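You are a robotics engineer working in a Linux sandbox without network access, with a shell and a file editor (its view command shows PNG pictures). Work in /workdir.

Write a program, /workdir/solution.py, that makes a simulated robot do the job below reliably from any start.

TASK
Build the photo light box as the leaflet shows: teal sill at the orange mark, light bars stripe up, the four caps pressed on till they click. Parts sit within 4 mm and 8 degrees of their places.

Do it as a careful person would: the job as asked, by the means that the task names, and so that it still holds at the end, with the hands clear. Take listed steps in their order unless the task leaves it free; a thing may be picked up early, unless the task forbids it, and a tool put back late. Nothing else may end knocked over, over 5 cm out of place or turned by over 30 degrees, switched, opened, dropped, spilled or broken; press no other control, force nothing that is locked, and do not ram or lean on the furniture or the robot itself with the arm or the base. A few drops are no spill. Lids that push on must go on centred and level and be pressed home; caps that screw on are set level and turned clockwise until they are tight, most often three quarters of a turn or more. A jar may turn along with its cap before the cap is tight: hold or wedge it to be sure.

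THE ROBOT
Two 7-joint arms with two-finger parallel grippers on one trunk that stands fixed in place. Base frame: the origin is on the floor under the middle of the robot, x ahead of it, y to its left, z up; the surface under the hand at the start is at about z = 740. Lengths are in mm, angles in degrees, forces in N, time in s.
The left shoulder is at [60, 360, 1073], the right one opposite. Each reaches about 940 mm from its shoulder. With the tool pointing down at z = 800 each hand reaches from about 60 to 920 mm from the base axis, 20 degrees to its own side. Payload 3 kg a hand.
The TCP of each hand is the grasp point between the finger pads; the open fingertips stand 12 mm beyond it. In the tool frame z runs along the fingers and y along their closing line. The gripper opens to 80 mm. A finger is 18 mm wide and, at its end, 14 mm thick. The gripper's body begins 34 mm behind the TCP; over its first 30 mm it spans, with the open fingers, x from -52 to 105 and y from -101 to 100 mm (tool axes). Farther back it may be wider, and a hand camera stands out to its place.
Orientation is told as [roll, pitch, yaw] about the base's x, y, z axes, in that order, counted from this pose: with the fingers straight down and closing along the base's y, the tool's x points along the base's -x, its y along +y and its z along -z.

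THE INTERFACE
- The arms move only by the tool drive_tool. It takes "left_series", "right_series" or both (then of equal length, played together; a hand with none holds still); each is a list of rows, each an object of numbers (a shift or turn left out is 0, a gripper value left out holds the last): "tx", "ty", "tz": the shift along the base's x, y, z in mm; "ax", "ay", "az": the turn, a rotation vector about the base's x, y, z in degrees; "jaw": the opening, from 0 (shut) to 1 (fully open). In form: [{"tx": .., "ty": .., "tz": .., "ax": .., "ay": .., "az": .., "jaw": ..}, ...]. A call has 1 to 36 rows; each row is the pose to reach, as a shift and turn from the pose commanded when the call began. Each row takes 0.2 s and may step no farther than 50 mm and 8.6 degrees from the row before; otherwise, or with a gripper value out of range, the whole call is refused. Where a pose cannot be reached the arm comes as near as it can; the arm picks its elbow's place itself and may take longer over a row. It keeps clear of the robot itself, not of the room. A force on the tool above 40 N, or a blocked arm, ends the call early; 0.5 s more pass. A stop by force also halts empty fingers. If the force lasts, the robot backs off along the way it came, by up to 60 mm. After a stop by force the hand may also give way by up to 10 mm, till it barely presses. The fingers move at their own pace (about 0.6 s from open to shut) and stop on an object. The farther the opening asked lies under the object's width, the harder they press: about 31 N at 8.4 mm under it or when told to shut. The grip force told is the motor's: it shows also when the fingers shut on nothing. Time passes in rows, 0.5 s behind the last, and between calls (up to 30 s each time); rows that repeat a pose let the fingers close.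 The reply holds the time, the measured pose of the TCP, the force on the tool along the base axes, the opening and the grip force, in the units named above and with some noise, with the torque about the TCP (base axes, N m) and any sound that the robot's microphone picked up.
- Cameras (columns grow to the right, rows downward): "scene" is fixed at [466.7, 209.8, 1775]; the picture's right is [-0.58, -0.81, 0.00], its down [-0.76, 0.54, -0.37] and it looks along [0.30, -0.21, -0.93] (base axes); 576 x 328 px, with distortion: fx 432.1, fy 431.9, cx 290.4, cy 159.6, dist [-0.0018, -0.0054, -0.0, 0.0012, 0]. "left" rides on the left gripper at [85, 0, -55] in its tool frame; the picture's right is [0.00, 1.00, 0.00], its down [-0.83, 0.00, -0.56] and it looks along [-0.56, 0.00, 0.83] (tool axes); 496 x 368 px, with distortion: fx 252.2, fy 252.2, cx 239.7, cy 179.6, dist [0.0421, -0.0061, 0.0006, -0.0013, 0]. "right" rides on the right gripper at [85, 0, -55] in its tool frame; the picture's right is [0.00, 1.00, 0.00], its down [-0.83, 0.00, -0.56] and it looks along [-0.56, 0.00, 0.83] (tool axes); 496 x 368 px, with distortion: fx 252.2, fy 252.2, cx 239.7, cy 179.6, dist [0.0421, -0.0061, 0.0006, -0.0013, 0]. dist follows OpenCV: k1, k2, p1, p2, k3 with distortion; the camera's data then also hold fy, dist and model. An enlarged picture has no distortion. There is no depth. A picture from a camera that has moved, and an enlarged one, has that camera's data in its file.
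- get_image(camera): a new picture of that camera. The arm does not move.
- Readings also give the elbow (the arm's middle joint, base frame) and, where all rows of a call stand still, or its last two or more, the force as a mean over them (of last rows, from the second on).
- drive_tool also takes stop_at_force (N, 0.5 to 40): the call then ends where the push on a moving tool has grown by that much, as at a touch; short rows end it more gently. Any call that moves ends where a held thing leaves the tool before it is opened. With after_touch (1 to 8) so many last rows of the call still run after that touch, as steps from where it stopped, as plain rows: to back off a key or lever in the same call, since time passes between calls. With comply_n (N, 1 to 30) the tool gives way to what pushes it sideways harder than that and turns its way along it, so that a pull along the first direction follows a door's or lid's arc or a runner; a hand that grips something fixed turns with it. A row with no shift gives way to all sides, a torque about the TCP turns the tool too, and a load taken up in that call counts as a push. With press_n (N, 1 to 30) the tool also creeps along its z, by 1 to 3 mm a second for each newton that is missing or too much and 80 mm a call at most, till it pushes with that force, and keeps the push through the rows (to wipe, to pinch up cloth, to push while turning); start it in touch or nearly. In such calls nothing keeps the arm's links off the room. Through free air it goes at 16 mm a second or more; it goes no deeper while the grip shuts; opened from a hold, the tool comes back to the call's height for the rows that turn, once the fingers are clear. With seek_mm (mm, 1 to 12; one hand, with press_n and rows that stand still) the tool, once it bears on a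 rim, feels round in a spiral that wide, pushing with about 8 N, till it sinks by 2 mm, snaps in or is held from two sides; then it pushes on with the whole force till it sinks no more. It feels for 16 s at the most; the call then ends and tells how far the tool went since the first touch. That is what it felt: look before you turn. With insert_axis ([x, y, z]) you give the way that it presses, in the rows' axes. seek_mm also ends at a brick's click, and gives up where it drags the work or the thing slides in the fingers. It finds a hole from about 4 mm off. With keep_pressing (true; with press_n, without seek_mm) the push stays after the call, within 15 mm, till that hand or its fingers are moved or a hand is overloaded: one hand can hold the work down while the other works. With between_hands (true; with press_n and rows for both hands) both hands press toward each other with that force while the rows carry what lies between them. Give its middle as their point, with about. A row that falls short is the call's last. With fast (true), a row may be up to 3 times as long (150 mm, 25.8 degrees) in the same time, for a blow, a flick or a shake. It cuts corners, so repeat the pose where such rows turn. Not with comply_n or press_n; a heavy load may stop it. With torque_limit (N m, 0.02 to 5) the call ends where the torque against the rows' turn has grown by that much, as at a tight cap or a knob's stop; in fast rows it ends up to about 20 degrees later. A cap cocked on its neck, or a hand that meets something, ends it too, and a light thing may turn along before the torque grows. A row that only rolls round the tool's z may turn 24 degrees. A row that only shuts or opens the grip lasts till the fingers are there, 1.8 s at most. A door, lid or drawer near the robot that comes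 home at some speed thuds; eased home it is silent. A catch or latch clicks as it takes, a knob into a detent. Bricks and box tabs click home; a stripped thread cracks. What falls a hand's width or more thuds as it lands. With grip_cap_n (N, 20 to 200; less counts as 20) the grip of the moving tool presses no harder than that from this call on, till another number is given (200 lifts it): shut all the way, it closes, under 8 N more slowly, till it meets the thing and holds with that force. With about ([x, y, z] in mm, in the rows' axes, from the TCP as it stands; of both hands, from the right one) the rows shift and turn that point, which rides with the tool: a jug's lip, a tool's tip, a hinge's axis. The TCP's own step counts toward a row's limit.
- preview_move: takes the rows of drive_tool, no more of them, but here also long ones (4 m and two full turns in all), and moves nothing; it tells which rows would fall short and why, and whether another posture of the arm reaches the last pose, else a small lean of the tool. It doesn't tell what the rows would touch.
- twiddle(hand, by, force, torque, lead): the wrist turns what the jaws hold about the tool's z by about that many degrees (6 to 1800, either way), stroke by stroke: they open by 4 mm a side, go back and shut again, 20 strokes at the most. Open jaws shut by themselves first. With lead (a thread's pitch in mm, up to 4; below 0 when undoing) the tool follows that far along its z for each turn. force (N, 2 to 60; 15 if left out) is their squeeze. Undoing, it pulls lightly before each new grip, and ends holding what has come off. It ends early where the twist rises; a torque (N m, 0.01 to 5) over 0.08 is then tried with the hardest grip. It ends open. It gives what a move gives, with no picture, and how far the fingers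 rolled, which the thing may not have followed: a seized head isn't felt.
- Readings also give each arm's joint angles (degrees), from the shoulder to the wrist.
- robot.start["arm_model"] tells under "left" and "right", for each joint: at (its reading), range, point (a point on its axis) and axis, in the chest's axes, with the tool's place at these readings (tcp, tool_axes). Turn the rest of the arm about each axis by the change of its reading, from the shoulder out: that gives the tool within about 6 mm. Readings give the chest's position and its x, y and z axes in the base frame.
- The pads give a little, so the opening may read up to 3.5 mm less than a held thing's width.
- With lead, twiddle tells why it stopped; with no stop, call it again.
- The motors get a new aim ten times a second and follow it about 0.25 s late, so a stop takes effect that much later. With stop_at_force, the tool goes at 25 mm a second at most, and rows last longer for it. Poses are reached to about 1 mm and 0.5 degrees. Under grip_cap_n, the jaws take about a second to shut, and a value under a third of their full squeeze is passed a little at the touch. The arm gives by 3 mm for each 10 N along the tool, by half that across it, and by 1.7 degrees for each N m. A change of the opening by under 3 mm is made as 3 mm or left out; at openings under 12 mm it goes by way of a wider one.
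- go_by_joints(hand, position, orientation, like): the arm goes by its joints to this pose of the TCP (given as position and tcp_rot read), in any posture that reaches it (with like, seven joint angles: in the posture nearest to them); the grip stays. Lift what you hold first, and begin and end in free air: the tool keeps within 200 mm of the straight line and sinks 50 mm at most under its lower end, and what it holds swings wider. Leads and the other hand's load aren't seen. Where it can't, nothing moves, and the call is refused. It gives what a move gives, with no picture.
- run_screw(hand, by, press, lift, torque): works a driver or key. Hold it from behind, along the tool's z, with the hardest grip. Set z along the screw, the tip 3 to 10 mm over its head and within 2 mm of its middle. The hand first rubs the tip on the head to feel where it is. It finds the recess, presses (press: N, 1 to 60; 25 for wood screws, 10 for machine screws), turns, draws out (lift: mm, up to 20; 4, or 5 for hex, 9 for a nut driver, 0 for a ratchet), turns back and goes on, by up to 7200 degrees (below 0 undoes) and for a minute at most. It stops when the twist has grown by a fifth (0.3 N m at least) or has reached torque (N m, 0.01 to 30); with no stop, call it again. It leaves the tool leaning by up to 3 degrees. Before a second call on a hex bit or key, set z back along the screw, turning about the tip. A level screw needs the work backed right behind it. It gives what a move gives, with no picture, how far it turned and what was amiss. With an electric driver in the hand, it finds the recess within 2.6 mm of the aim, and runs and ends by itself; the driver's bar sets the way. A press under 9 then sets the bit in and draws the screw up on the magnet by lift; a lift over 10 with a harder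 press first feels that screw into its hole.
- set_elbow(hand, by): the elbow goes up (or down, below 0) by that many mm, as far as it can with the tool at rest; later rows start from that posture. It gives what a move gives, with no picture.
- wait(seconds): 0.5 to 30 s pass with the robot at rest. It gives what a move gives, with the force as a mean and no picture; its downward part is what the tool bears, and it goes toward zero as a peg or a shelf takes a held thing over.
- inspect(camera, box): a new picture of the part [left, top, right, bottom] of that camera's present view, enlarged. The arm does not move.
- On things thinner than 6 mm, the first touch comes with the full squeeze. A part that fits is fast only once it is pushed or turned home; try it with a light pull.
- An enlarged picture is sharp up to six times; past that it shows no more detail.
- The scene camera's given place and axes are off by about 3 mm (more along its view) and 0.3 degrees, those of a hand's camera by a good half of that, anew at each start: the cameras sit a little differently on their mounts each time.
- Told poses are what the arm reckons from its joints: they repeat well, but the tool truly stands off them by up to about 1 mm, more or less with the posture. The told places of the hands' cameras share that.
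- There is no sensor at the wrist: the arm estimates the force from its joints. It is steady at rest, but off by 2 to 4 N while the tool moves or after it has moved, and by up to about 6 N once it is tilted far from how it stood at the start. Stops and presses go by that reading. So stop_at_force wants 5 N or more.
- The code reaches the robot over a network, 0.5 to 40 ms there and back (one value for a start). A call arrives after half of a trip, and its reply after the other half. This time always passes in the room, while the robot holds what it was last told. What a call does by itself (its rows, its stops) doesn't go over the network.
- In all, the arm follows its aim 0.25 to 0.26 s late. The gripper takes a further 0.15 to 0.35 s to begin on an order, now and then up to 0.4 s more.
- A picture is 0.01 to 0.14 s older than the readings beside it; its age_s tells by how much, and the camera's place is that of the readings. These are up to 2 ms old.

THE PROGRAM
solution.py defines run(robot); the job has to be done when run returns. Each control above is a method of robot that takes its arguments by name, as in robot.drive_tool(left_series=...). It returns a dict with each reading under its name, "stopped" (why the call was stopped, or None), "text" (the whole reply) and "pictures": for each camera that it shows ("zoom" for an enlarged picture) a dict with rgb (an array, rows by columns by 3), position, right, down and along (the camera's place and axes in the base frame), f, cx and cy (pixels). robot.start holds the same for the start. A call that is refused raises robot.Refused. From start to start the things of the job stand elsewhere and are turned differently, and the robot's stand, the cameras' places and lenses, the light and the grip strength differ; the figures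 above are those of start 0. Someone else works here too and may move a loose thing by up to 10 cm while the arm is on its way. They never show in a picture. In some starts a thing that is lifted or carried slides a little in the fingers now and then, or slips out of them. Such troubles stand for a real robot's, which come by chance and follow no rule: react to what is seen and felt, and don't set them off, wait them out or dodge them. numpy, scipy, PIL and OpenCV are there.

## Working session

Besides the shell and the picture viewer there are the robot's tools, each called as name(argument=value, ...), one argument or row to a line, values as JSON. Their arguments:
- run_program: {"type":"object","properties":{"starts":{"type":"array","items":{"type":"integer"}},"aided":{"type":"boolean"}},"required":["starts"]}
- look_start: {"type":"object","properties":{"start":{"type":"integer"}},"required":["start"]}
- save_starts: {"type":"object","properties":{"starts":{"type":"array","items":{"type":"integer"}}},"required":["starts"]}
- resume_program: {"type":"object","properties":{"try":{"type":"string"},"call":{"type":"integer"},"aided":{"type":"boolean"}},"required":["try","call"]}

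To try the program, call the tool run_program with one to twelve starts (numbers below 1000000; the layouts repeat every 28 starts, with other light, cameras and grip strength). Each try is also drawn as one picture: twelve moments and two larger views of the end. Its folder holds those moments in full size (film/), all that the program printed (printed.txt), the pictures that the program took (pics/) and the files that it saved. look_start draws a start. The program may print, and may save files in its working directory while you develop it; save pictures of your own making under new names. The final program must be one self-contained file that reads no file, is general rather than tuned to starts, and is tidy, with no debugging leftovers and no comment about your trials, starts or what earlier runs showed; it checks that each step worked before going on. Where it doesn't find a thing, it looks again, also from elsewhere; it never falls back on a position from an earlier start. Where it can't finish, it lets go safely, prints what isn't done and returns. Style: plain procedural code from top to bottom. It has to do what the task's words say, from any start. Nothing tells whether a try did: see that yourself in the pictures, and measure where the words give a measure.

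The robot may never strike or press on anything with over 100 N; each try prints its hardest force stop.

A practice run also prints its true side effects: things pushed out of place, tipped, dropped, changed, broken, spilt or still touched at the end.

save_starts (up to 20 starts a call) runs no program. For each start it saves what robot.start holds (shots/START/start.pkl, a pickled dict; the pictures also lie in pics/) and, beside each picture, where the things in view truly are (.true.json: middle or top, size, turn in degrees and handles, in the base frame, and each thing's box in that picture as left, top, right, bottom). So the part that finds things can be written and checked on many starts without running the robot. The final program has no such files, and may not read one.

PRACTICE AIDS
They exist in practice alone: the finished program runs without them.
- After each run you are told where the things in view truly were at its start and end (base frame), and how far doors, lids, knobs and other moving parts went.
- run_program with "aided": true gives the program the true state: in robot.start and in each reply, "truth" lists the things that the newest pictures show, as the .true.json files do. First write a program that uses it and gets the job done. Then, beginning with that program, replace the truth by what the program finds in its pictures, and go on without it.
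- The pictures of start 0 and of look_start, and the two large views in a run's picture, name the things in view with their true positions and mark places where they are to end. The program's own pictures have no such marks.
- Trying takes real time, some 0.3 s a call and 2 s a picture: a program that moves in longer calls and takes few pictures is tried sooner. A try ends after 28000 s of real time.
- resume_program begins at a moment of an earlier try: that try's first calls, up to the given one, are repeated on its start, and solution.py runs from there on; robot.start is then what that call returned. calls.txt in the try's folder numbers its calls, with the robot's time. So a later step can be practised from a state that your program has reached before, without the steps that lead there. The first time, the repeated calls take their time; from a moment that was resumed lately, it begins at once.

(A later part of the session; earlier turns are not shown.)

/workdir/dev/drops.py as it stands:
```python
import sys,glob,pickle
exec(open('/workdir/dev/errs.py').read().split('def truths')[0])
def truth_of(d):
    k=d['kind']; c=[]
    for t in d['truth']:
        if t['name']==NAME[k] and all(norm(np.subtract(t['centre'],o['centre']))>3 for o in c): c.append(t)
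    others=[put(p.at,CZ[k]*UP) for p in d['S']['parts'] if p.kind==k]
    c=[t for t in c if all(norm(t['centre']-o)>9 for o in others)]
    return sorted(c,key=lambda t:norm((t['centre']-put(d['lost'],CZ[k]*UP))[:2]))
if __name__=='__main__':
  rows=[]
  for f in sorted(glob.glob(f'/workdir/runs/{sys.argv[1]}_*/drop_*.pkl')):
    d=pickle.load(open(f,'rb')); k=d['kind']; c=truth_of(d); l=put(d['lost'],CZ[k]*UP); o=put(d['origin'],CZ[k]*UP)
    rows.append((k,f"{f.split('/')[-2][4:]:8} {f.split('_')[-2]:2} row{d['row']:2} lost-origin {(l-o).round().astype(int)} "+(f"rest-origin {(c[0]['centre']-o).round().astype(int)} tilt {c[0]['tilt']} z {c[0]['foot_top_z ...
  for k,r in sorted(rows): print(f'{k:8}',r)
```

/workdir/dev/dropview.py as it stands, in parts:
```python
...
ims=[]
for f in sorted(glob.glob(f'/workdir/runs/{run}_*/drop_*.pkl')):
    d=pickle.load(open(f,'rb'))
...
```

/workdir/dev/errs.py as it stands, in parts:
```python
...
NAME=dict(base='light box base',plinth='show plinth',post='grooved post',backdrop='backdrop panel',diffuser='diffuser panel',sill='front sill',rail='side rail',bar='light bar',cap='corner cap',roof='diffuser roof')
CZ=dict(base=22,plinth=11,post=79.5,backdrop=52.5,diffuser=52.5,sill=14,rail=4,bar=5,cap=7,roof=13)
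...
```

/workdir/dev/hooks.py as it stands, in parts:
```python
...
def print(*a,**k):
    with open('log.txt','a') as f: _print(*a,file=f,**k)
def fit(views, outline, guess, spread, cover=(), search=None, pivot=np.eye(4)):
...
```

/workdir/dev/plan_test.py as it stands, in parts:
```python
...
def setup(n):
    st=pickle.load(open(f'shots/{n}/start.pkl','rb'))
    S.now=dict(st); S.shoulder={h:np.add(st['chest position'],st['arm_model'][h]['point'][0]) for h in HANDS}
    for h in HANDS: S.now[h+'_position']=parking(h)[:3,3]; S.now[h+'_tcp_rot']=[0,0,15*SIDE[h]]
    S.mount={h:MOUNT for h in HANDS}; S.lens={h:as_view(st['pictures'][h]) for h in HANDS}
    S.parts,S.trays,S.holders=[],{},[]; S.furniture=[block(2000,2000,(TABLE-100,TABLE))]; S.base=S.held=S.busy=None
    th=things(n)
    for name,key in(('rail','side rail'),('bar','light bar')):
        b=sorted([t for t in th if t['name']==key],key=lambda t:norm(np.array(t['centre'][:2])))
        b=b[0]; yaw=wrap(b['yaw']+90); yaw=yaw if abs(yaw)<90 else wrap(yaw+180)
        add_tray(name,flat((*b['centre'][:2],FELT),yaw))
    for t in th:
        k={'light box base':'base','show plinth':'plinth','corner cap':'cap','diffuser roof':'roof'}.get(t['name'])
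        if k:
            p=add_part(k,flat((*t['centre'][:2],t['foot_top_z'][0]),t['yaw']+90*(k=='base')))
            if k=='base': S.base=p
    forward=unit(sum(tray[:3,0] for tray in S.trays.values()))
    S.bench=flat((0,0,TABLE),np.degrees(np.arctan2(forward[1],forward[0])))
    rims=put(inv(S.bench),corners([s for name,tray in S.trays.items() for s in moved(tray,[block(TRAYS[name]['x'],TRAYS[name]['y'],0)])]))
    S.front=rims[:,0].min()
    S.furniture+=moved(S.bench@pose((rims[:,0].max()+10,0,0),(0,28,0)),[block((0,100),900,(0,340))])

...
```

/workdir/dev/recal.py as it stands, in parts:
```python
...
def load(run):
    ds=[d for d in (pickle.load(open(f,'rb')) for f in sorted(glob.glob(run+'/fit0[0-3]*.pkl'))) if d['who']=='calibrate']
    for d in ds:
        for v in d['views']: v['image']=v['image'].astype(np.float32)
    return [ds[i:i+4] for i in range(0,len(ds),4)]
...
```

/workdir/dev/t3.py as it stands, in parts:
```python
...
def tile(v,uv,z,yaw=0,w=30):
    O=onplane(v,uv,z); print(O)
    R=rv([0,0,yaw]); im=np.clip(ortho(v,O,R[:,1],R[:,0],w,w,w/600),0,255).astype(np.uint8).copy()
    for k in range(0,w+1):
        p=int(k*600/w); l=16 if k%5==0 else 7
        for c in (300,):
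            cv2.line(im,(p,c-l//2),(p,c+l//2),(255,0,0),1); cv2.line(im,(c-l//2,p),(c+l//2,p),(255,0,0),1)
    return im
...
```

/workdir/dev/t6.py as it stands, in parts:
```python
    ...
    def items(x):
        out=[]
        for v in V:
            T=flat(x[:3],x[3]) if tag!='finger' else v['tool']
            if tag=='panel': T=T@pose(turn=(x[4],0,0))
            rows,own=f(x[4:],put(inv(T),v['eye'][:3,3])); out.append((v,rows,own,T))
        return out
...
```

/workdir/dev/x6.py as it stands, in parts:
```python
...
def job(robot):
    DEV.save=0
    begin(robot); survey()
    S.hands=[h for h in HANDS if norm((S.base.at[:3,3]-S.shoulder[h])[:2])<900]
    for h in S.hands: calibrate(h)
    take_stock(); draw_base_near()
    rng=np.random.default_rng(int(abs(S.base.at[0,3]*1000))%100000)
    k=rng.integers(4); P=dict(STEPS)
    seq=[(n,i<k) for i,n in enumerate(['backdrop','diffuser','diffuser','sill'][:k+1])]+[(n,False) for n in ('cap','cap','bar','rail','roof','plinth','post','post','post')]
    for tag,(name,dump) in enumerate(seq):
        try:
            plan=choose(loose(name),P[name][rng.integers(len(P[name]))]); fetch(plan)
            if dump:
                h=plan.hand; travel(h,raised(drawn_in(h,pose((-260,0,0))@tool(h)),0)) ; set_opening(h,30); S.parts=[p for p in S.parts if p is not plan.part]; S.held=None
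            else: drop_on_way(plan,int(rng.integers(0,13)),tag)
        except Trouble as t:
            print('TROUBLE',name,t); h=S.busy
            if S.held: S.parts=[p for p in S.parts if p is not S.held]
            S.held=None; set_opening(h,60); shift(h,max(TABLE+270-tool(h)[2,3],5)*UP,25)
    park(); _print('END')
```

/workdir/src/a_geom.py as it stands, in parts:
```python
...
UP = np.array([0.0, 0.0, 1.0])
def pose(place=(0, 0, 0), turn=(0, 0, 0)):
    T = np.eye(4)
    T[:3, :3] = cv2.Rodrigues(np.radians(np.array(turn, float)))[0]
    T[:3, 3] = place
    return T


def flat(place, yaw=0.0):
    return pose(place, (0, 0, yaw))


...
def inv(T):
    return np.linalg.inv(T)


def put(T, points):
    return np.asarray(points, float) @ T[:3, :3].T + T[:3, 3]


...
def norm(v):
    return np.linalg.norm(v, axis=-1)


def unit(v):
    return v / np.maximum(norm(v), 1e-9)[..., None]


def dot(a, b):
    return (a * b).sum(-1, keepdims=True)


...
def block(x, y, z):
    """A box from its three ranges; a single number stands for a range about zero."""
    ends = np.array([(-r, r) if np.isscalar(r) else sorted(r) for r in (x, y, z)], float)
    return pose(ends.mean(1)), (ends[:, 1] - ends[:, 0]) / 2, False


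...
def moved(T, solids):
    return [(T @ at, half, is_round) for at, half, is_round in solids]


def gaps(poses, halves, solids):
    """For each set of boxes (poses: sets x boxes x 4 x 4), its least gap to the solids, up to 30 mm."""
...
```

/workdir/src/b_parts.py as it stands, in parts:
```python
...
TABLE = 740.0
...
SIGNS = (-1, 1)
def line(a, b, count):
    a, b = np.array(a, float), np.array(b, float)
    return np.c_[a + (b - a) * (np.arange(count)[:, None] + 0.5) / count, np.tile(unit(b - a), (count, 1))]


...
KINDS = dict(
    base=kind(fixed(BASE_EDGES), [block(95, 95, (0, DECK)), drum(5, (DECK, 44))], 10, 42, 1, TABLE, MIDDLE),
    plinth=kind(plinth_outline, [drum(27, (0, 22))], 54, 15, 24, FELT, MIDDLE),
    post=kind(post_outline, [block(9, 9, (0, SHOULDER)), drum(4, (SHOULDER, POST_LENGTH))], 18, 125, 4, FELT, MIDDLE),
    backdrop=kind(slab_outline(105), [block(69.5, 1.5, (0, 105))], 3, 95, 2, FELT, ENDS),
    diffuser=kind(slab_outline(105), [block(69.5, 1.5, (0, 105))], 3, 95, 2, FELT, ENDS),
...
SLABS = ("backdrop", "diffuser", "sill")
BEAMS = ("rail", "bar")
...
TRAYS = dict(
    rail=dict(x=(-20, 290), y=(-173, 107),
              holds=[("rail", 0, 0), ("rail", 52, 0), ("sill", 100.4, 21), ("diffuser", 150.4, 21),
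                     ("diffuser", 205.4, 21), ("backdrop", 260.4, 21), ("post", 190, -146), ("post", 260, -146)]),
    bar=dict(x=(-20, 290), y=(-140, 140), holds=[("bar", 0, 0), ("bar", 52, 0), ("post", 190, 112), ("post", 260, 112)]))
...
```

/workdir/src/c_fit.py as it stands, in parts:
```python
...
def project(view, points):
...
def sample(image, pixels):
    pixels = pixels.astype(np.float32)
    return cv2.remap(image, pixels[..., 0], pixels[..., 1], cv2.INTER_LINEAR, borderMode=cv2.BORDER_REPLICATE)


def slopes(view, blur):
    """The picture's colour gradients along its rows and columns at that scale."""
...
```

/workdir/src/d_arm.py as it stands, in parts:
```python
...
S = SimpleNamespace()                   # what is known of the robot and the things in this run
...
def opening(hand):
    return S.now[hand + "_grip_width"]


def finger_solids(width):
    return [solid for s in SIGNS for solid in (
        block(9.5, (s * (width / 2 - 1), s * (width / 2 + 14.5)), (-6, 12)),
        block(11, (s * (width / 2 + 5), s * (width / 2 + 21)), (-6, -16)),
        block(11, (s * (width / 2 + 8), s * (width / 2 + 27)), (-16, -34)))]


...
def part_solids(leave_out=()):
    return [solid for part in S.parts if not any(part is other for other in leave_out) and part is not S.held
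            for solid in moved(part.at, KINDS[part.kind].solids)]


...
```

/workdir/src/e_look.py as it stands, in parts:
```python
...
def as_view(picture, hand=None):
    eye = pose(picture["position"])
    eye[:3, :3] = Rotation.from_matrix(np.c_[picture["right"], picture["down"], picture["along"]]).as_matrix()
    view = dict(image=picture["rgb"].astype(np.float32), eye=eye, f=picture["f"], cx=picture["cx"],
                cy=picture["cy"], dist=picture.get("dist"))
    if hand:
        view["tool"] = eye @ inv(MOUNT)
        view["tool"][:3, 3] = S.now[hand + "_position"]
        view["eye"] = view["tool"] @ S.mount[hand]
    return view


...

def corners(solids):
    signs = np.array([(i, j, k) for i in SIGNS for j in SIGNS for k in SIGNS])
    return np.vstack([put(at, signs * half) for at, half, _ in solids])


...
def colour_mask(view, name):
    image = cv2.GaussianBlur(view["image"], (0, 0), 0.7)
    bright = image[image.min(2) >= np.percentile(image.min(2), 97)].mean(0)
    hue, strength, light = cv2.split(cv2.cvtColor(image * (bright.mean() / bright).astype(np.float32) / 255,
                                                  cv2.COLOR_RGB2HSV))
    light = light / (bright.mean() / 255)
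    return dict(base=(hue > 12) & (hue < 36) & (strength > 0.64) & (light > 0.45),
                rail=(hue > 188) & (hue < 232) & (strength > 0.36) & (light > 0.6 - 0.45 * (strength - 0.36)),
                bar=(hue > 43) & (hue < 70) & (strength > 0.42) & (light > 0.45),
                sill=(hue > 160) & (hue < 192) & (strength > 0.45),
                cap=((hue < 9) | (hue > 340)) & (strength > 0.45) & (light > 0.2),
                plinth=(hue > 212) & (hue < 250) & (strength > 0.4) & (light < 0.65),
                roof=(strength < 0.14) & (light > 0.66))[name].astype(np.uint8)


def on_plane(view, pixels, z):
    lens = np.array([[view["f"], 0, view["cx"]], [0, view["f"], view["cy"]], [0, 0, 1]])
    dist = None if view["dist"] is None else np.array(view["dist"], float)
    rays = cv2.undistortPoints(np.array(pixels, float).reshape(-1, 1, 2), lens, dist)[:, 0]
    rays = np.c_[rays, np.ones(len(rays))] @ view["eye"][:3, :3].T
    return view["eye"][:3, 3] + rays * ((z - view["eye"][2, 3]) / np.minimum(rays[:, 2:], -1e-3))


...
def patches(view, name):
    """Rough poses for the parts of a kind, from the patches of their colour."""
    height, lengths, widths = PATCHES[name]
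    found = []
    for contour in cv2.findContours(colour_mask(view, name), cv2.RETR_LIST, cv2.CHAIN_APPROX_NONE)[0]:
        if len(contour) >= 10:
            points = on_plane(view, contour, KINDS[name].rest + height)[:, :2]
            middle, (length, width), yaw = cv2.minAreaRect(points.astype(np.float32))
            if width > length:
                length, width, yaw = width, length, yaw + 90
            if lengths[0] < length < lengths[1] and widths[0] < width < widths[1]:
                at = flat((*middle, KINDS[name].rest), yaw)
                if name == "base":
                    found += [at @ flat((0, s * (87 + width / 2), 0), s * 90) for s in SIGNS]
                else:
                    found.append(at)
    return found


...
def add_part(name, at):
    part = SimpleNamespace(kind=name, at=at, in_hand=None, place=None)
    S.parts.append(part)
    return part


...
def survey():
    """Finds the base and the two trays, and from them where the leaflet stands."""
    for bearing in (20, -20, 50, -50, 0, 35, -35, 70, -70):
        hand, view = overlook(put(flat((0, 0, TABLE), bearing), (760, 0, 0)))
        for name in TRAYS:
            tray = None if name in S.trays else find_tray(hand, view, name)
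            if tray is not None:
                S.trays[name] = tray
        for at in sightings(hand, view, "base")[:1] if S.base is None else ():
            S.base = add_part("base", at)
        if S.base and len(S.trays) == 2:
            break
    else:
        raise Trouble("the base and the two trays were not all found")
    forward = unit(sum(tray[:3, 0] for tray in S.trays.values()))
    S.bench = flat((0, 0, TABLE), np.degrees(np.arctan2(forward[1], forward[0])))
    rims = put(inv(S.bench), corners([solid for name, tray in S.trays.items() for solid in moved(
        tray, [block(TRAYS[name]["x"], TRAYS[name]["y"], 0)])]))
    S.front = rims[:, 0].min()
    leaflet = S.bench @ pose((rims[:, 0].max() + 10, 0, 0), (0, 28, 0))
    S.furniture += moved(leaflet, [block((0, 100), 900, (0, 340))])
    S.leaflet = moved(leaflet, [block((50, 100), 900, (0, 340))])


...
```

```bash
cd /workdir && cat > src/e_lost.py <<'EOF'
# ---------------------------------------------------------------- finding a part again, however it lies

LOOK_ALIKE = [("diffuser", "roof", "base"), ("backdrop", "bar", "plinth", "post")]


def evidence(view, part):
    """For each pixel, how much it speaks for the part. A post is known by its streaks, any other by its colour."""
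    if part.kind == "post":
        gx, gy = (slope.mean(2) for slope in slopes(view, 0.7))
        signs = np.dstack([gx * gx - gy * gy, 2 * gx * gy]) / (gx * gx + gy * gy + 45 ** 2)[..., None]
    else:
        signs = 2 * colour_mask(view, part.kind).astype(np.float32) - 1
    alike = next((names for names in LOOK_ALIKE if part.kind in names), (part.kind,))
    known = [(solid, other.kind in alike) for other in S.parts if other is not part
             for solid in moved(other.at, KINDS[other.kind].solids)]
    known += [(solid, True) for solid in moved(view["tool"], finger_solids(view["opening"]))]
    for solid, confusing in known:
        region = np.zeros(signs.shape[:2], np.uint8)
        cv2.fillConvexPoly(region, cv2.convexHull(project(view, corners([solid], 2)).round().astype(np.int32)), 1)
        signs[region > 0] = 0 if confusing or part.kind == "post" else np.maximum(signs[region > 0], -0.15)
    pixels = np.indices(signs.shape[1::-1]).T
    depth = put(inv(S.bench), on_plane(view, pixels, TABLE))[:, 0].reshape(signs.shape[:2])
    signs[(depth < S.front - 70) | (depth > S.back + 60)] = 0
    signs[[0, -1]] = signs[:, [0, -1]] = 0
    scale = view["f"] / (view["eye"][2, 3] - TABLE)
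    return cv2.GaussianBlur(signs, (0, 0), (3.5 if part.kind == "post" else 1.0) * scale)


def skin(solid, count):
    """Points spread evenly over a solid about its middle, and their normals."""
    _, half, is_round = solid
    spots = 2 * ((np.arange(count)[:, None] * (0.8192, 0.6710, 0.5497) + 0.37) % 1) - 1
    axis = np.searchsorted(np.cumsum(1 / half) / (1 / half).sum(), (np.arange(count) + 0.5) / count)
    normals = np.eye(3)[axis] * np.sign(spots)
    spots = np.where(normals != 0, normals, spots)
    if is_round:
        spots[:, :2] = unit(spots[:, :2]) * np.abs(spots[:, :2]).max(1, keepdims=True)
        normals[axis < 2] = spots[axis < 2] * (1, 1, 0)
    return spots * half, normals


def agreement(view, signs, name, middles, turns):
    """How well the evidence agrees with the part's main solid at each of these places and turns."""
    if name == "post":
        pixels = project(view, middles[:, None] + np.linspace(-66, 66, 13)[:, None] * turns[:, None, :, 2])
        step = np.diff(pixels, axis=1)
        x, y = unit(step).transpose(2, 0, 1)
        streak = dot(sample(signs, pixels[:, 1:] - step / 2), np.dstack([y * y - x * x, -2 * x * y]))[..., 0]
        return ((streak - 0.15) * norm(step)).sum(1) / view["f"]
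    points, normals = skin(KINDS[name].solids[0], 150)
    back = turns.transpose(0, 2, 1)
    facing = np.maximum(unit(view["eye"][:3, 3] - middles)[:, None] @ turns @ normals.T, 0)[:, 0]
    return (facing * sample(signs, project(view, middles[:, None] + points @ back))).sum(1)


def rough_pose(part, views, near, radius, ruled_out):
    """The pose within a radius of a point at which the part best explains the pictures."""
    random = np.random.default_rng(len(ruled_out))
    at, half, _ = KINDS[part.kind].solids[0]
    signs = [evidence(view, part) for view in views]
    count = 30000 if part.kind == "post" else 8000
    tilts = np.radians(random.choice([0, 0, 0, 0, 20, 45, 70, 80, 90, 90, 90], count))
    turns = Rotation.from_euler("ZXZ", np.c_[random.uniform(0, 7, count), tilts,
                                             random.integers(0, 4, count) * np.pi / 2]).as_matrix()
    middles = near + random.uniform(-radius, radius, (count, 3))
    if radius > 40:
        middles[:, 2] = TABLE + np.abs(turns[:, 2]) @ half + random.exponential(22, count)
        weights = [np.maximum(s, 0) if s.ndim == 2 else norm(s) ** 2 for s in signs]
        for k, (view, weight) in enumerate(zip(views, weights)):
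            some, odds = slice(k, None, len(views)), weight.ravel().astype(float) + 1e-6
            picks = random.choice(odds.size, len(middles[some]), p=odds / odds.sum())
            middles[some] = on_plane(view, np.c_[np.unravel_index(picks, weight.shape)[::-1]], middles[some, 2:])
    for size in 0.75 ** np.arange(12):
        score = sum(agreement(view, s, part.kind, middles, turns) for view, s in zip(views, signs))
        wrong = (norm((middles - near)[:, :2]) > 1.5 * radius) | (middles[:, 2] - np.abs(turns[:, 2]) @ half < TABLE - 6)
        for point in ruled_out:
            wrong |= norm(middles - point) < 25
        best = np.argsort(np.where(wrong, np.inf, -score))[:int(20 + 130 * size)]
        picks = np.resize(best, 1800)
        noise = random.normal(size=(1800, 6)) * random.uniform(0.3, 1.3, (1800, 1)) * size
        noise[:len(best)] = 0
        middles = middles[picks] + noise[:, :3] * (3 + half.max() / 8)
        turns = turns[picks] @ Rotation.from_rotvec(noise[:, 3:] * 0.3).as_matrix()
    T = pose(middles[0])
    T[:3, :3] = turns[0]
    return T @ inv(at)


EOF
python3 - <<'EOF'
import re
p='/workdir/src/e_look.py'; s=open(p).read()
s=s.replace('''def corners(solids):
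    signs = np.array([(i, j, k) for i in SIGNS for j in SIGNS for k in SIGNS])
    return np.vstack([put(at, signs * half) for at, half, _ in solids])''','''def corners(solids, grow=0.0):
    signs = np.array([(i, j, k) for i in SIGNS for j in SIGNS for k in SIGNS])
    return np.vstack([put(at, signs * (half + grow)) for at, half, _ in solids])''')
s=s.replace('''        view["eye"] = view["tool"] @ S.mount[hand]
''','''        view["eye"], view["opening"] = view["tool"] @ S.mount[hand], opening(hand)
''')
s=s.replace('''    return dict(base=(hue > 12)''','''    yellow, dark = (hue > 43) & (hue < 70) & (strength > 0.42) & (light > 0.45), (light < 0.33) & (hue > 150)
    return dict(base=(hue > 12)''')
s=s.replace('''bar=(hue > 43) & (hue < 70) & (strength > 0.42) & (light > 0.45),''','''stripe=yellow, bar=yellow | dark, backdrop=dark, diffuser=(strength < 0.14) & (light > 0.58),''')
s=s.replace('''colour_mask(view, name), cv2.RETR_LIST''','''colour_mask(view, "stripe" if name == "bar" else name), cv2.RETR_LIST''')
s=s.replace('''    S.front = rims[:, 0].min()
    leaflet = S.bench @ pose((rims[:, 0].max() + 10, 0, 0), (0, 28, 0))''','''    S.front, S.back = rims[:, 0].min(), rims[:, 0].max()
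    leaflet = S.bench @ pose((S.back + 10, 0, 0), (0, 28, 0))''')
open(p,'w').write(s)
EOF
cat > dev/lost_test.py <<'EOF'
import sys,glob,pickle,time
exec(open('/workdir/dev/drops.py').read().split("if __name__=='__main__':\n  rows")[0])
run,kinds=sys.argv[1],sys.argv[2].split(',')
ims=[]
def wire(im,v,T,k,col):
    c=project(v,corners(moved(T,KINDS[k].solids[:1])))
    for i in range(8):
        for b in(1,2,4):
            if not i&b: cv2.line(im,tuple((c[i]*16).astype(int)),tuple((c[i|b]*16).astype(int)),col,1,cv2.LINE_AA,4)
for f in sorted(glob.glob(f'/workdir/runs/{run}_*/drop_*.pkl')):
    d=pickle.load(open(f,'rb')); k=d['kind']
    if k not in kinds: continue
    vars(S).update(d['S']); S.back=put(inv(S.bench),corners([s for n,t in S.trays.items() for s in moved(t,[block(TRAYS[n]['x'],TRAYS[n]['y'],0)])]))[:,0].max()
    # parts dropped earlier in that run are known where they lie
    views=[dict(v,image=v['image'].astype(np.float32),opening=80) for v in d['views']]
    part=SimpleNamespace(kind=k,at=d['lost'],place=None)
    out=[]
    for g in glob.glob(f.split('drop_')[0]+'drop_*.pkl'):
        if int(g.split('_')[-2])<int(f.split('_')[-2]):
            e=pickle.load(open(g,'rb')); c=truth_of(e)
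            if e['kind']==k and c: out.append(np.array(c[0]['centre'])-(0,0,13*(k=='post')))
    t0=time.time(); T=rough_pose(part,views,d['lost'][:3,3],130,out); dt=time.time()-t0
    c=put(T,CZ[k]*UP); cs=[t for t in d['truth'] if t['name']==NAME[k]]
    mid=put(T,KINDS[k].solids[0][0][:3,3]); c2=2*mid-c
    t=min(cs,key=lambda t:min(norm(t['centre']-c),norm(t['centre']-c2))) if cs else dict(centre=np.zeros(3),tilt=0)
    e=min(c-t['centre'],c2-t['centre'],key=norm)
    print(k,f.split('/')[-2][4:],f.split('_')[-2],f'{dt:.1f}s err',e,'tilt',round(np.degrees(np.arccos(abs(T[2,2])))),t['tilt'],flush=True)
    v=views[0]; im=v['image'].astype(np.uint8).copy(); wire(im,v,T,k,(0,255,0)); ev=evidence(v,part); ev=norm(ev)*2-0.5 if ev.ndim==3 else ev
    both=[cv2.getRectSubPix(i,(220,220),tuple(map(float,project(v,np.r_[d['lost'][:2,3],760][None])[0]))) for i in(im,cv2.cvtColor(np.clip(ev*127+128,0,255).astype(np.uint8),cv2.COLOR_GRAY2RGB))]
    cv2.putText(both[0],f.split('/')[-2][9:]+'/'+f.split('_')[-2],(3,14),0,0.5,(255,0,255),1); ims.append(np.hstack(both))
while len(ims)%3: ims.append(0*ims[0])
cv2.imwrite('/workdir/'+(sys.argv[3] if len(sys.argv)>3 else 'm.png'),np.vstack([np.hstack(ims[i:i+3]) for i in range(0,len(ims),3)])[...,::-1])
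EOF
(python3 dev/lost_test.py 016 backdrop,diffuser,sill m0.png > /tmp/a.txt 2>&1 & python3 dev/lost_test.py 016 post m1.png >/tmp/b.txt 2>&1; wait; cat /tmp/a.txt /tmp/b.txt)
```

```text
diffuser start0 1 0.8s err [-2.8 -1.  -2.3] tilt 81 101
backdrop start1 0 0.9s err [ -7.2   1.1 -10.4] tilt 88 74
diffuser start12 1 0.8s err [-179.3   45.8  -26.6] tilt 50 7
sill start2 3 0.7s err [ 1.5  2.2 -0.6] tilt 38 39
diffuser start3 1 0.7s err [-1.3 -0.8 -1.6] tilt 81 102
backdrop start4 0 1.1s err [-13.6  -7.9 -47.1] tilt 82 39
backdrop start6 0 0.7s err [-29.7   2.    3.5] tilt 80 90
diffuser start8 2 1.0s err [  1.7   1.8 -10.8] tilt 89 78
sill start9 3 1.1s err [-0.7  0.9  3.4] tilt 9 3
post start0 10 0.5s err [-165.2  -69.8  -43. ] tilt 72 0
post start0 8 0.7s err [-100.5  103.8  -58.4] tilt 65 0
post start0 9 0.8s err [ -35.3 -134.5  -72.1] tilt 90 0
post start1 7 0.4s err [ -38.3 -126.5  -72.2] tilt 89 0
post start1 8 0.5s err [ 17.1 144.9   1.2] tilt 66 0
post start1 9 0.7s err [ -38.  -102.1  -72.4] tilt 89 0
post start12 10 0.3s err [ 4.9 -6.1 -0.2] tilt 89 90
post start12 8 0.7s err [ -90.9 -114.9    9.4] tilt 87 0
post start12 9 0.4s err [ -9.8 -11.2  24.7] tilt 82 90
post start2 10 0.4s err [ -26.3 -134.3  -72.2] tilt 90 0
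post start3 10 0.5s err [-20.3  75.  -70.4] tilt 89 0
post start3 8 0.6s err [-9.4  0.5  4.7] tilt 86 90
post start3 9 0.7s err [1.3 1.  9.5] tilt 89 90
post start4 7 0.4s err [ -35.5 -143.1  -73.2] tilt 90 0
post start4 8 0.3s err [-119.1  -21.2  -73.5] tilt 89 0
post start4 9 0.3s err [ 1.9 -1.1 22. ] tilt 78 90
post start6 7 0.3s err [-6.5 -5.2 -3.3] tilt 74 103
post start6 8 0.3s err [-133.   -72.7  -62. ] tilt 84 0
post start6 9 0.3s err [-133.   -73.3  -62. ] tilt 83 0
post start8 11 0.3s err [-39.9 168.6 -62.9] tilt 83 0
post start8 9 0.3s err [  28.6 -125.1  -75.4] tilt 85 0
post start9 10 0.3s err [-68.6 -36.5 -68.3] tilt 86 0
post start9 11 0.3s err [-68.8 -32.8 -74.9] tilt 89 0
post start9 12 0.3s err [ 41.  140.7 -96. ] tilt 83 0
```

View /workdir/m0.png

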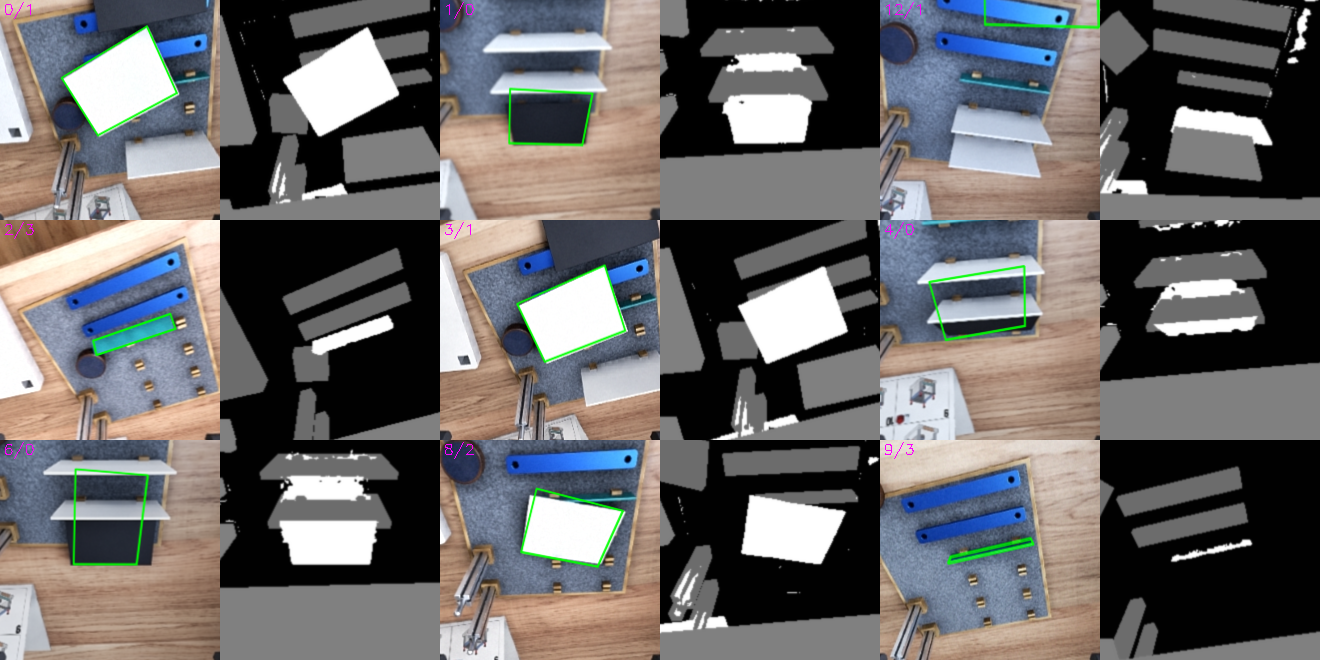

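View /workdir/m1.png

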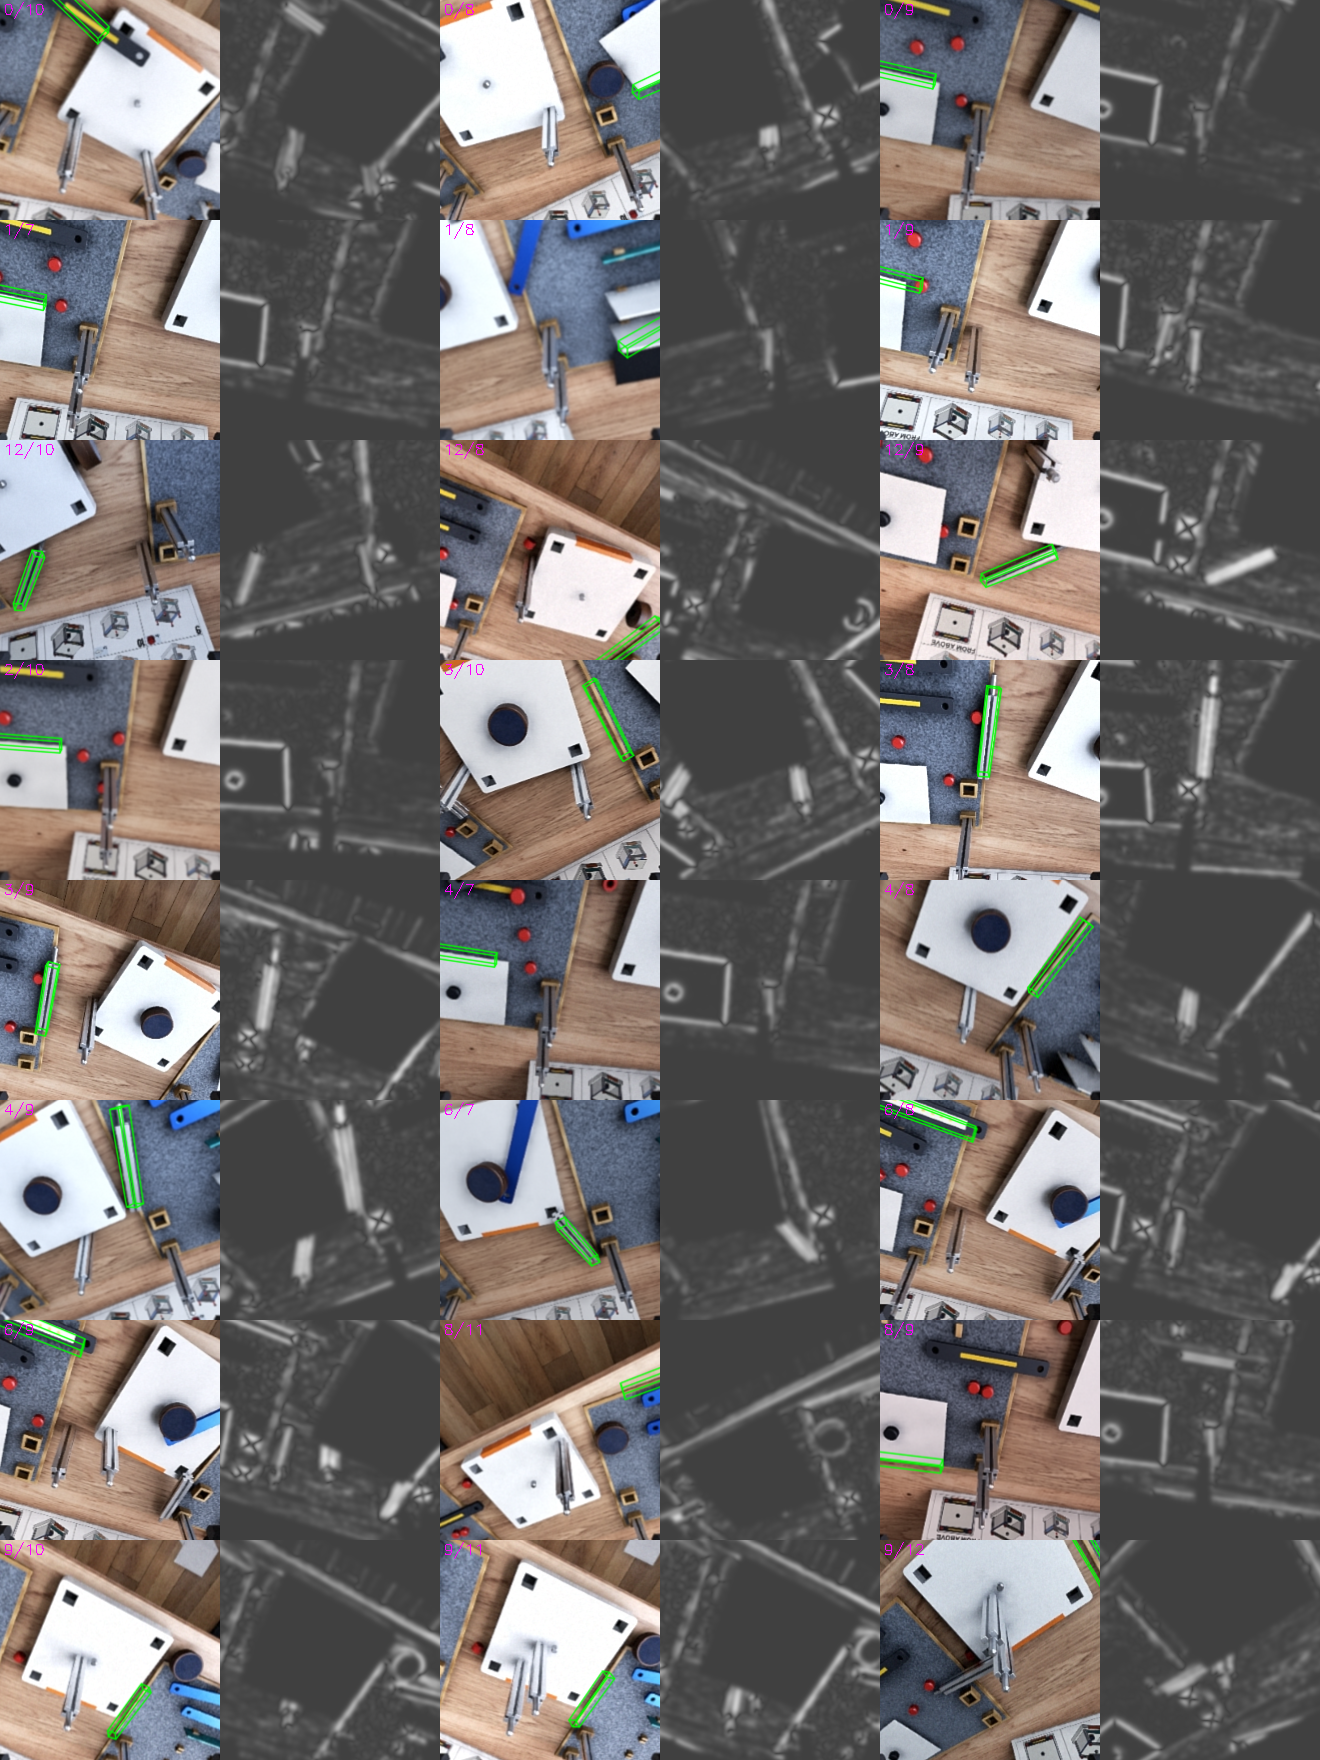

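```bash
cd /workdir && cat > src/e_lost.py <<'EOF'
# ---------------------------------------------------------------- finding a part again, however it lies

LOOK_ALIKE = [("diffuser", "roof", "base"), ("backdrop", "bar", "plinth"), ("post",) + SLABS + BEAMS]
OVER = pose(turn=(180, 0, 0))


def region_of(view, solid):
    region = np.zeros(view["image"].shape[:2], np.uint8)
    cv2.fillConvexPoly(region, cv2.convexHull(project(view, corners([solid], 2)).round().astype(np.int32)), 1)
    return region > 0


def evidence(view, part):
    """For each pixel, how much it speaks for the part. A post is known by its streaks, any other by its colour."""
    scale = view["f"] / (view["eye"][2, 3] - TABLE)
    if part.kind == "post":
        gx, gy = (slope.mean(2) for slope in slopes(view, 0.7))
        signs = np.dstack([gx * gx - gy * gy, 2 * gx * gy]) / (gx * gx + gy * gy + 25 ** 2)[..., None]
    else:
        signs = 2 * colour_mask(view, part.kind).astype(np.float32) - 1
        spot = put(inv(S.bench), on_plane(view, np.indices(signs.shape[::-1]).T, TABLE))[:, 0].reshape(signs.shape)
        signs[(spot < S.front - 70) | (spot > S.back + 60)] = 0
    alike = next((names for names in LOOK_ALIKE if part.kind in names[:3]), ()) + (part.kind, "post")
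    for other in S.parts:
        for solid in moved(other.at, KINDS[other.kind].solids) if other is not part else ():
            region = region_of(view, solid)
            if other.kind in alike:
                signs[region] = 0
            elif part.kind != "post":
                signs[region] = np.maximum(signs[region], -0.15)
    for solid in moved(view["tool"], finger_solids(view["opening"])):
        signs[region_of(view, solid)] = 0
    signs[[0, -1]] = signs[:, [0, -1]] = 0
    return cv2.GaussianBlur(signs, (0, 0), (2.0 if part.kind == "post" else 1.0) * scale)


def skin(solid, count):
    """Points spread evenly over a solid about its middle, and their normals."""
    _, half, is_round = solid
    spots = 2 * ((np.arange(count)[:, None] * (0.8192, 0.6710, 0.5497) + 0.37) % 1) - 1
    axis = np.searchsorted(np.cumsum(1 / half) / (1 / half).sum(), (np.arange(count) + 0.5) / count)
    normals = np.eye(3)[axis] * np.sign(spots)
    spots = np.where(normals != 0, normals, spots)
    if is_round:
        spots[:, :2] = unit(spots[:, :2]) * np.abs(spots[:, :2]).max(1, keepdims=True)
        normals[axis < 2] = spots[axis < 2] * (1, 1, 0)
    return spots * half, normals


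def agreement(view, signs, name, poses):
    """From -1 to 1, how well the evidence agrees with the part's main solid at each of these poses."""
    middles, turns = poses[:, :3, 3], poses[:, :3, :3]
    ray = unit(view["eye"][:3, 3] - middles)
    if name == "post":
        axis = middles[:, None] + np.linspace(-58, 58, 10)[:, None] * turns[:, None, :, 2]
        side = np.cross(ray, turns[:, :, 2])
        x, y = unit(np.diff(project(view, axis[:, [0, -1]]), axis=1)).transpose(2, 0, 1)
        streaks = [dot(sample(signs, project(view, axis + offset * unit(side)[:, None])),
                       np.dstack([y * y - x * x, -2 * x * y])).mean((1, 2)) for offset in (-8, -3, 3, 8)]
        return (np.min(streaks, 0) + np.mean(streaks, 0) / 3) * np.minimum(4 * norm(side), 1)
    points, normals = skin(KINDS[name].solids[0], 150)
    facing = np.maximum(ray[:, None] @ turns @ normals.T, 0)[:, 0]
    seen = sample(signs, project(view, middles[:, None] + points @ turns.transpose(0, 2, 1)))
    return (facing * seen).sum(1) / np.sqrt(facing.sum(1) * 75)


def rough_poses(part, views, near, radius, count):
    """Some poses, within a radius of a point, at which the part explains the pictures well."""
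    random = np.random.default_rng(0)
    at, half, is_round = KINDS[part.kind].solids[0]
    signs = [evidence(view, part) for view in views]
    room, found, many = S.furniture[:-1] + part_solids([part]), [], 12000
    tries = np.tile(np.eye(4), (many, 1, 1))
    tilts = np.radians(random.choice([0, 0, 0, 0, 20, 45, 70, 80, 90, 90, 90], many))
    tries[:, :3, :3] = Rotation.from_euler("ZXZ", np.c_[random.uniform(0, 7, many), tilts,
                                                        random.integers(0, 4, many) * np.pi / 2]).as_matrix()
    heights = TABLE + np.abs(tries[:, 2, :3]) @ half + random.exponential(22, many)
    heights = heights if radius > 40 else near[2] + random.uniform(-radius, radius, many) / 2
    for k, view in enumerate(views):
        odds = norm(signs[k]) ** 2 if part.kind == "post" else np.maximum(signs[k], 0)
        pixels = np.c_[np.nonzero(odds + 1)[::-1]]
        odds = (odds.ravel().astype(float) + 1e-6) * (norm(on_plane(view, pixels, heights.mean()) - near) < 2 * radius + 200)
        picks = pixels[random.choice(len(odds), len(heights[k::len(views)]), p=odds / odds.sum())]
        tries[k::len(views), :3, 3] = on_plane(view, picks, heights[k::len(views), None])

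    def shape(poses):
        return poses[:, :3, :3] * half @ poses[:, :3, :3].transpose(0, 2, 1)

    def merit(poses):
        score = np.mean([agreement(view, s, part.kind, poses) for view, s in zip(views, signs)], 0)
        score -= 0.05 * (norm((poses[:, :3, 3] - near)[:, :2]) / radius) ** 4
        for other in found:
            unlike = norm(poses[:, :3, 3] - other[:3, 3]) + norm(norm(shape(poses) - shape(other[None])))
            score -= unlike < half.max() / 2
        best = np.argsort(-score)[:400]
        gap = gaps(poses[best, None], half[None] * (0.8 if is_round else 1), room)
        return best[np.argsort(0.01 * np.maximum(np.abs(gap) - 4, 0) - score[best])]

    for _ in range(count):
        poses = tries
        for size in 0.78 ** np.arange(14):
            best = merit(poses)[:int(15 + 120 * size)]
            noise = random.normal(size=(1200, 6)) * random.uniform(0.2, 1.3, (1200, 1)) * size
            noise[:len(best)] = 0
            poses = poses[np.resize(best, 1200)]
            poses[:, :3, 3] += noise[:, :3] * (3 + half.max() / 10)
            poses[:, :3, :3] = poses[:, :3, :3] @ Rotation.from_rotvec(noise[:, 3:] * 0.25).as_matrix()
        found.append(poses[0])
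    return [T @ inv(at) for T in found]


def best_fit(part, views, guesses):
    """The best fit of the part's edges near any of the guesses, either way up."""
    kind = KINDS[part.kind]
    middle, half, _ = kind.solids[0]
    hiding = S.holders + part_solids([part])
    for view in views:
        hiding = hiding + moved(view["tool"], finger_solids(view["opening"]))
    search = np.r_[4, 4, 4, np.minimum(np.degrees(4 / np.sqrt(half @ half - half ** 2)), 12)]
    search[5] *= kind.turns < 24
    guesses = guesses + [T @ middle @ OVER @ inv(middle) for T in guesses]
    if part.kind in SLABS + ("rail", "roof"):
        guesses = [T for T in guesses if T[2, 2] >= 0]
    if part.kind == "post":
        guesses = [T @ pose((0, 0, z), (0, 0, yaw)) for T in guesses for z in (-12, -4, 4, 12) for yaw in (0, 45)
                   if T[2, 2] > -0.7]
    return max((fit(views, kind.outline, T, search, hiding, search, middle)[:2] for T in guesses), key=lambda f: f[1])


EOF
python3 - <<'EOF'
p='/workdir/dev/lost_test.py'; s=open(p).read()
a=s.index("    out=[]"); b=s.index("    c=put(T,CZ")
s=s[:a]+'''    for g in glob.glob(f.split('drop_')[0]+'drop_*.pkl'):
        if int(g.split('_')[-2])<int(f.split('_')[-2]):
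            e=pickle.load(open(g,'rb')); c=truth_of(e); c=[t for t in c if all(norm(t['centre']-put(p.at,CZ[p.kind]*UP))>9 for p in S.parts)]
            if c:
                t=c[0]; big=t['tilt']>45
                at=flat(t['centre'],t['yaw'])@pose(turn=(90*big*(e['kind']!='post'),90*big*(e['kind']=='post'),0))@pose(-CZ[e['kind']]*UP); add_part(e['kind'],at)
    t0=time.time(); Ts=rough_poses(part,views,d['lost'][:3,3],130,3); t1=time.time(); fs=[best_fit(part,views,[T]) for T in Ts]; T=max(fs,key=lambda f:f[1])[0]; dt=t1-t0; print(f'{time.time()-t1:.1f}',[round(float(f[1]),2) for f in fs],end=' ')
'''+s[b:]
s=s.replace("wire(im,v,T,k,(0,255,0))","[wire(im,v,U,k,(255,255,0)) for U in Ts]; wire(im,v,T,k,(0,255,0))").replace("e=min(c-t['centre'],c2-t['centre'],key=norm)","e=c-t['centre']")
open(p,'w').write(s)
EOF
export OMP_NUM_THREADS=1 OPENBLAS_NUM_THREADS=1; (python3 dev/lost_test.py 016 backdrop,diffuser,sill,plinth m0.png > /tmp/a.txt 2>&1 & python3 dev/lost_test.py 016 post m1.png >/tmp/b.txt 2>&1; wait; cat /tmp/a.txt /tmp/b.txt)
```

```text
0.7 [0.91, 0.8, 0.41] diffuser start0 1 1.9s err [-1.9  0.7 -0.4] tilt 80 101
0.7 [0.34, 0.55, 0.34] backdrop start1 0 1.8s err [  0.5  -3.5 -13.5] tilt 82 74
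1.4 [0.32, 0.28, 0.45] plinth start1 6 1.7s err [-0.2 -1.4  3.9] tilt 32 0
0.7 [0.69, 0.42, 0.41] diffuser start12 1 2.1s err [0.7 1.  2.3] tilt 8 7
1.7 [0.36, 0.53, 0.3] plinth start12 7 1.8s err [ 37.8 -27.6  27.4] tilt 74 90
0.8 [0.83, 0.4, 0.5] sill start2 3 1.8s err [ 1.   0.4 -0.6] tilt 40 39
1.6 [0.41, 0.52, 0.46] plinth start2 9 1.8s err [-0.3 -2.1 -1.6] tilt 73 14
0.8 [0.93, 0.48, 0.39] diffuser start3 1 1.9s err [-0.   0.6  0.1] tilt 78 102
1.5 [0.36, 0.33, 0.44] plinth start3 7 1.7s err [ 0.9 -2.5  6.2] tilt 34 0
0.8 [0.36, 0.35, 0.86] backdrop start4 0 1.9s err [-0.9  0.9 -1. ] tilt 38 39
1.5 [0.37, 0.43, 0.45] plinth start4 6 1.7s err [-1.3 -1.6 -1. ] tilt 78 0
0.7 [0.73, 0.52, 0.28] backdrop start6 0 1.8s err [-1.3  3.3 -1.2] tilt 89 90
1.4 [0.51, 0.45, 0.57] plinth start6 6 1.6s err [4.1 7.7 8.1] tilt 18 11
0.8 [0.9, 0.62, 0.84] diffuser start8 2 1.9s err [-1.2 -0.1 -0.1] tilt 79 78
1.6 [0.46, 0.34, 0.36] plinth start8 8 1.8s err [2.1 5.9 8.1] tilt 52 0
0.8 [0.86, 0.45, 0.4] sill start9 3 1.9s err [-0.8  0.8 -0.2] tilt 3 3
1.5 [0.4, 0.41, 0.41] plinth start9 9 1.7s err [12.4 11.3 14.6] tilt 67 13
15.8 [0.75, 0.75, 0.72] post start0 10 1.0s err [-88.3  40.6 -67.9] tilt 77 0
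8.6 [0.61, 0.53, 0.78] post start0 8 0.8s err [-1.5  0.3 -0.4] tilt 0 0
14.1 [0.67, 0.44, 0.47] post start0 9 0.8s err [-0.6 -0.6 13.2] tilt 9 0
11.7 [0.7, 0.5, 0.73] post start1 7 0.8s err [ -3.7   6.1 -10.8] tilt 0 0
14.7 [0.72, 0.32, 0.44] post start1 8 0.8s err [-0.9  0.7  0.1] tilt 0 0
14.9 [0.83, 0.47, 0.53] post start1 9 0.9s err [-1.2 -0.9  0.2] tilt 0 0
17.6 [0.46, 0.43, 0.44] post start12 10 0.9s err [-53.5  77.7  10.9] tilt 73 90
14.1 [0.65, 0.44, 0.47] post start12 8 0.8s err [-2.7  4.3 -0.9] tilt 6 0
17.5 [0.74, 0.66, 0.66] post start12 9 0.9s err [ 1.9  2.9 -0.4] tilt 90 90
16.2 [0.46, 0.41, 0.39] post start2 10 0.8s err [-115.6   79.5  -50.5] tilt 75 0
8.6 [0.63, 0.54, 0.63] post start3 10 0.8s err [ 0.2 -2.7 -5.1] tilt 5 0
16.7 [0.82, 0.69, 0.69] post start3 8 0.9s err [0.5 0.7 0.3] tilt 90 90
13.9 [0.73, 0.58, 0.67] post start3 9 0.9s err [27.6  3.5  6.1] tilt 82 90
11.3 [0.62, 0.69, 0.47] post start4 7 0.8s err [-0.   0.5 11.8] tilt 9 0
14.0 [0.55, 0.62, 0.72] post start4 8 0.9s err [-0.7  0.7  0.1] tilt 1 0
17.3 [0.85, 0.68, 0.67] post start4 9 0.9s err [-2.  -0.8 -0.3] tilt 90 90
17.0 [0.82, 0.74, 0.84] post start6 7 0.9s err [ 0.1 -3.5 -4.6] tilt 80 103
12.8 [0.64, 0.7, 0.46] post start6 8 0.7s err [0.  0.7 1.9] tilt 2 0
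9.1 [0.68, 0.58, 0.71] post start6 9 0.8s err [2.8 1.1 1.3] tilt 3 0
8.7 [0.77, 0.56, 0.67] post start8 11 0.9s err [-0.5  0.2 -0.7] tilt 1 0
8.6 [0.7, 0.72, 0.54] post start8 9 0.9s err [0.6 4.2 2.3] tilt 5 0
14.9 [0.63, 0.73, 0.59] post start9 10 0.9s err [-0.2  0.2 -7.3] tilt 0 0
14.5 [0.78, 0.58, 0.69] post start9 11 0.9s err [-0.9  0.5 -0.7] tilt 0 0
16.0 [0.75, 0.72, 0.77] post start9 12 0.8s err [-0.5  4.4 -0.2] tilt 78 104
```

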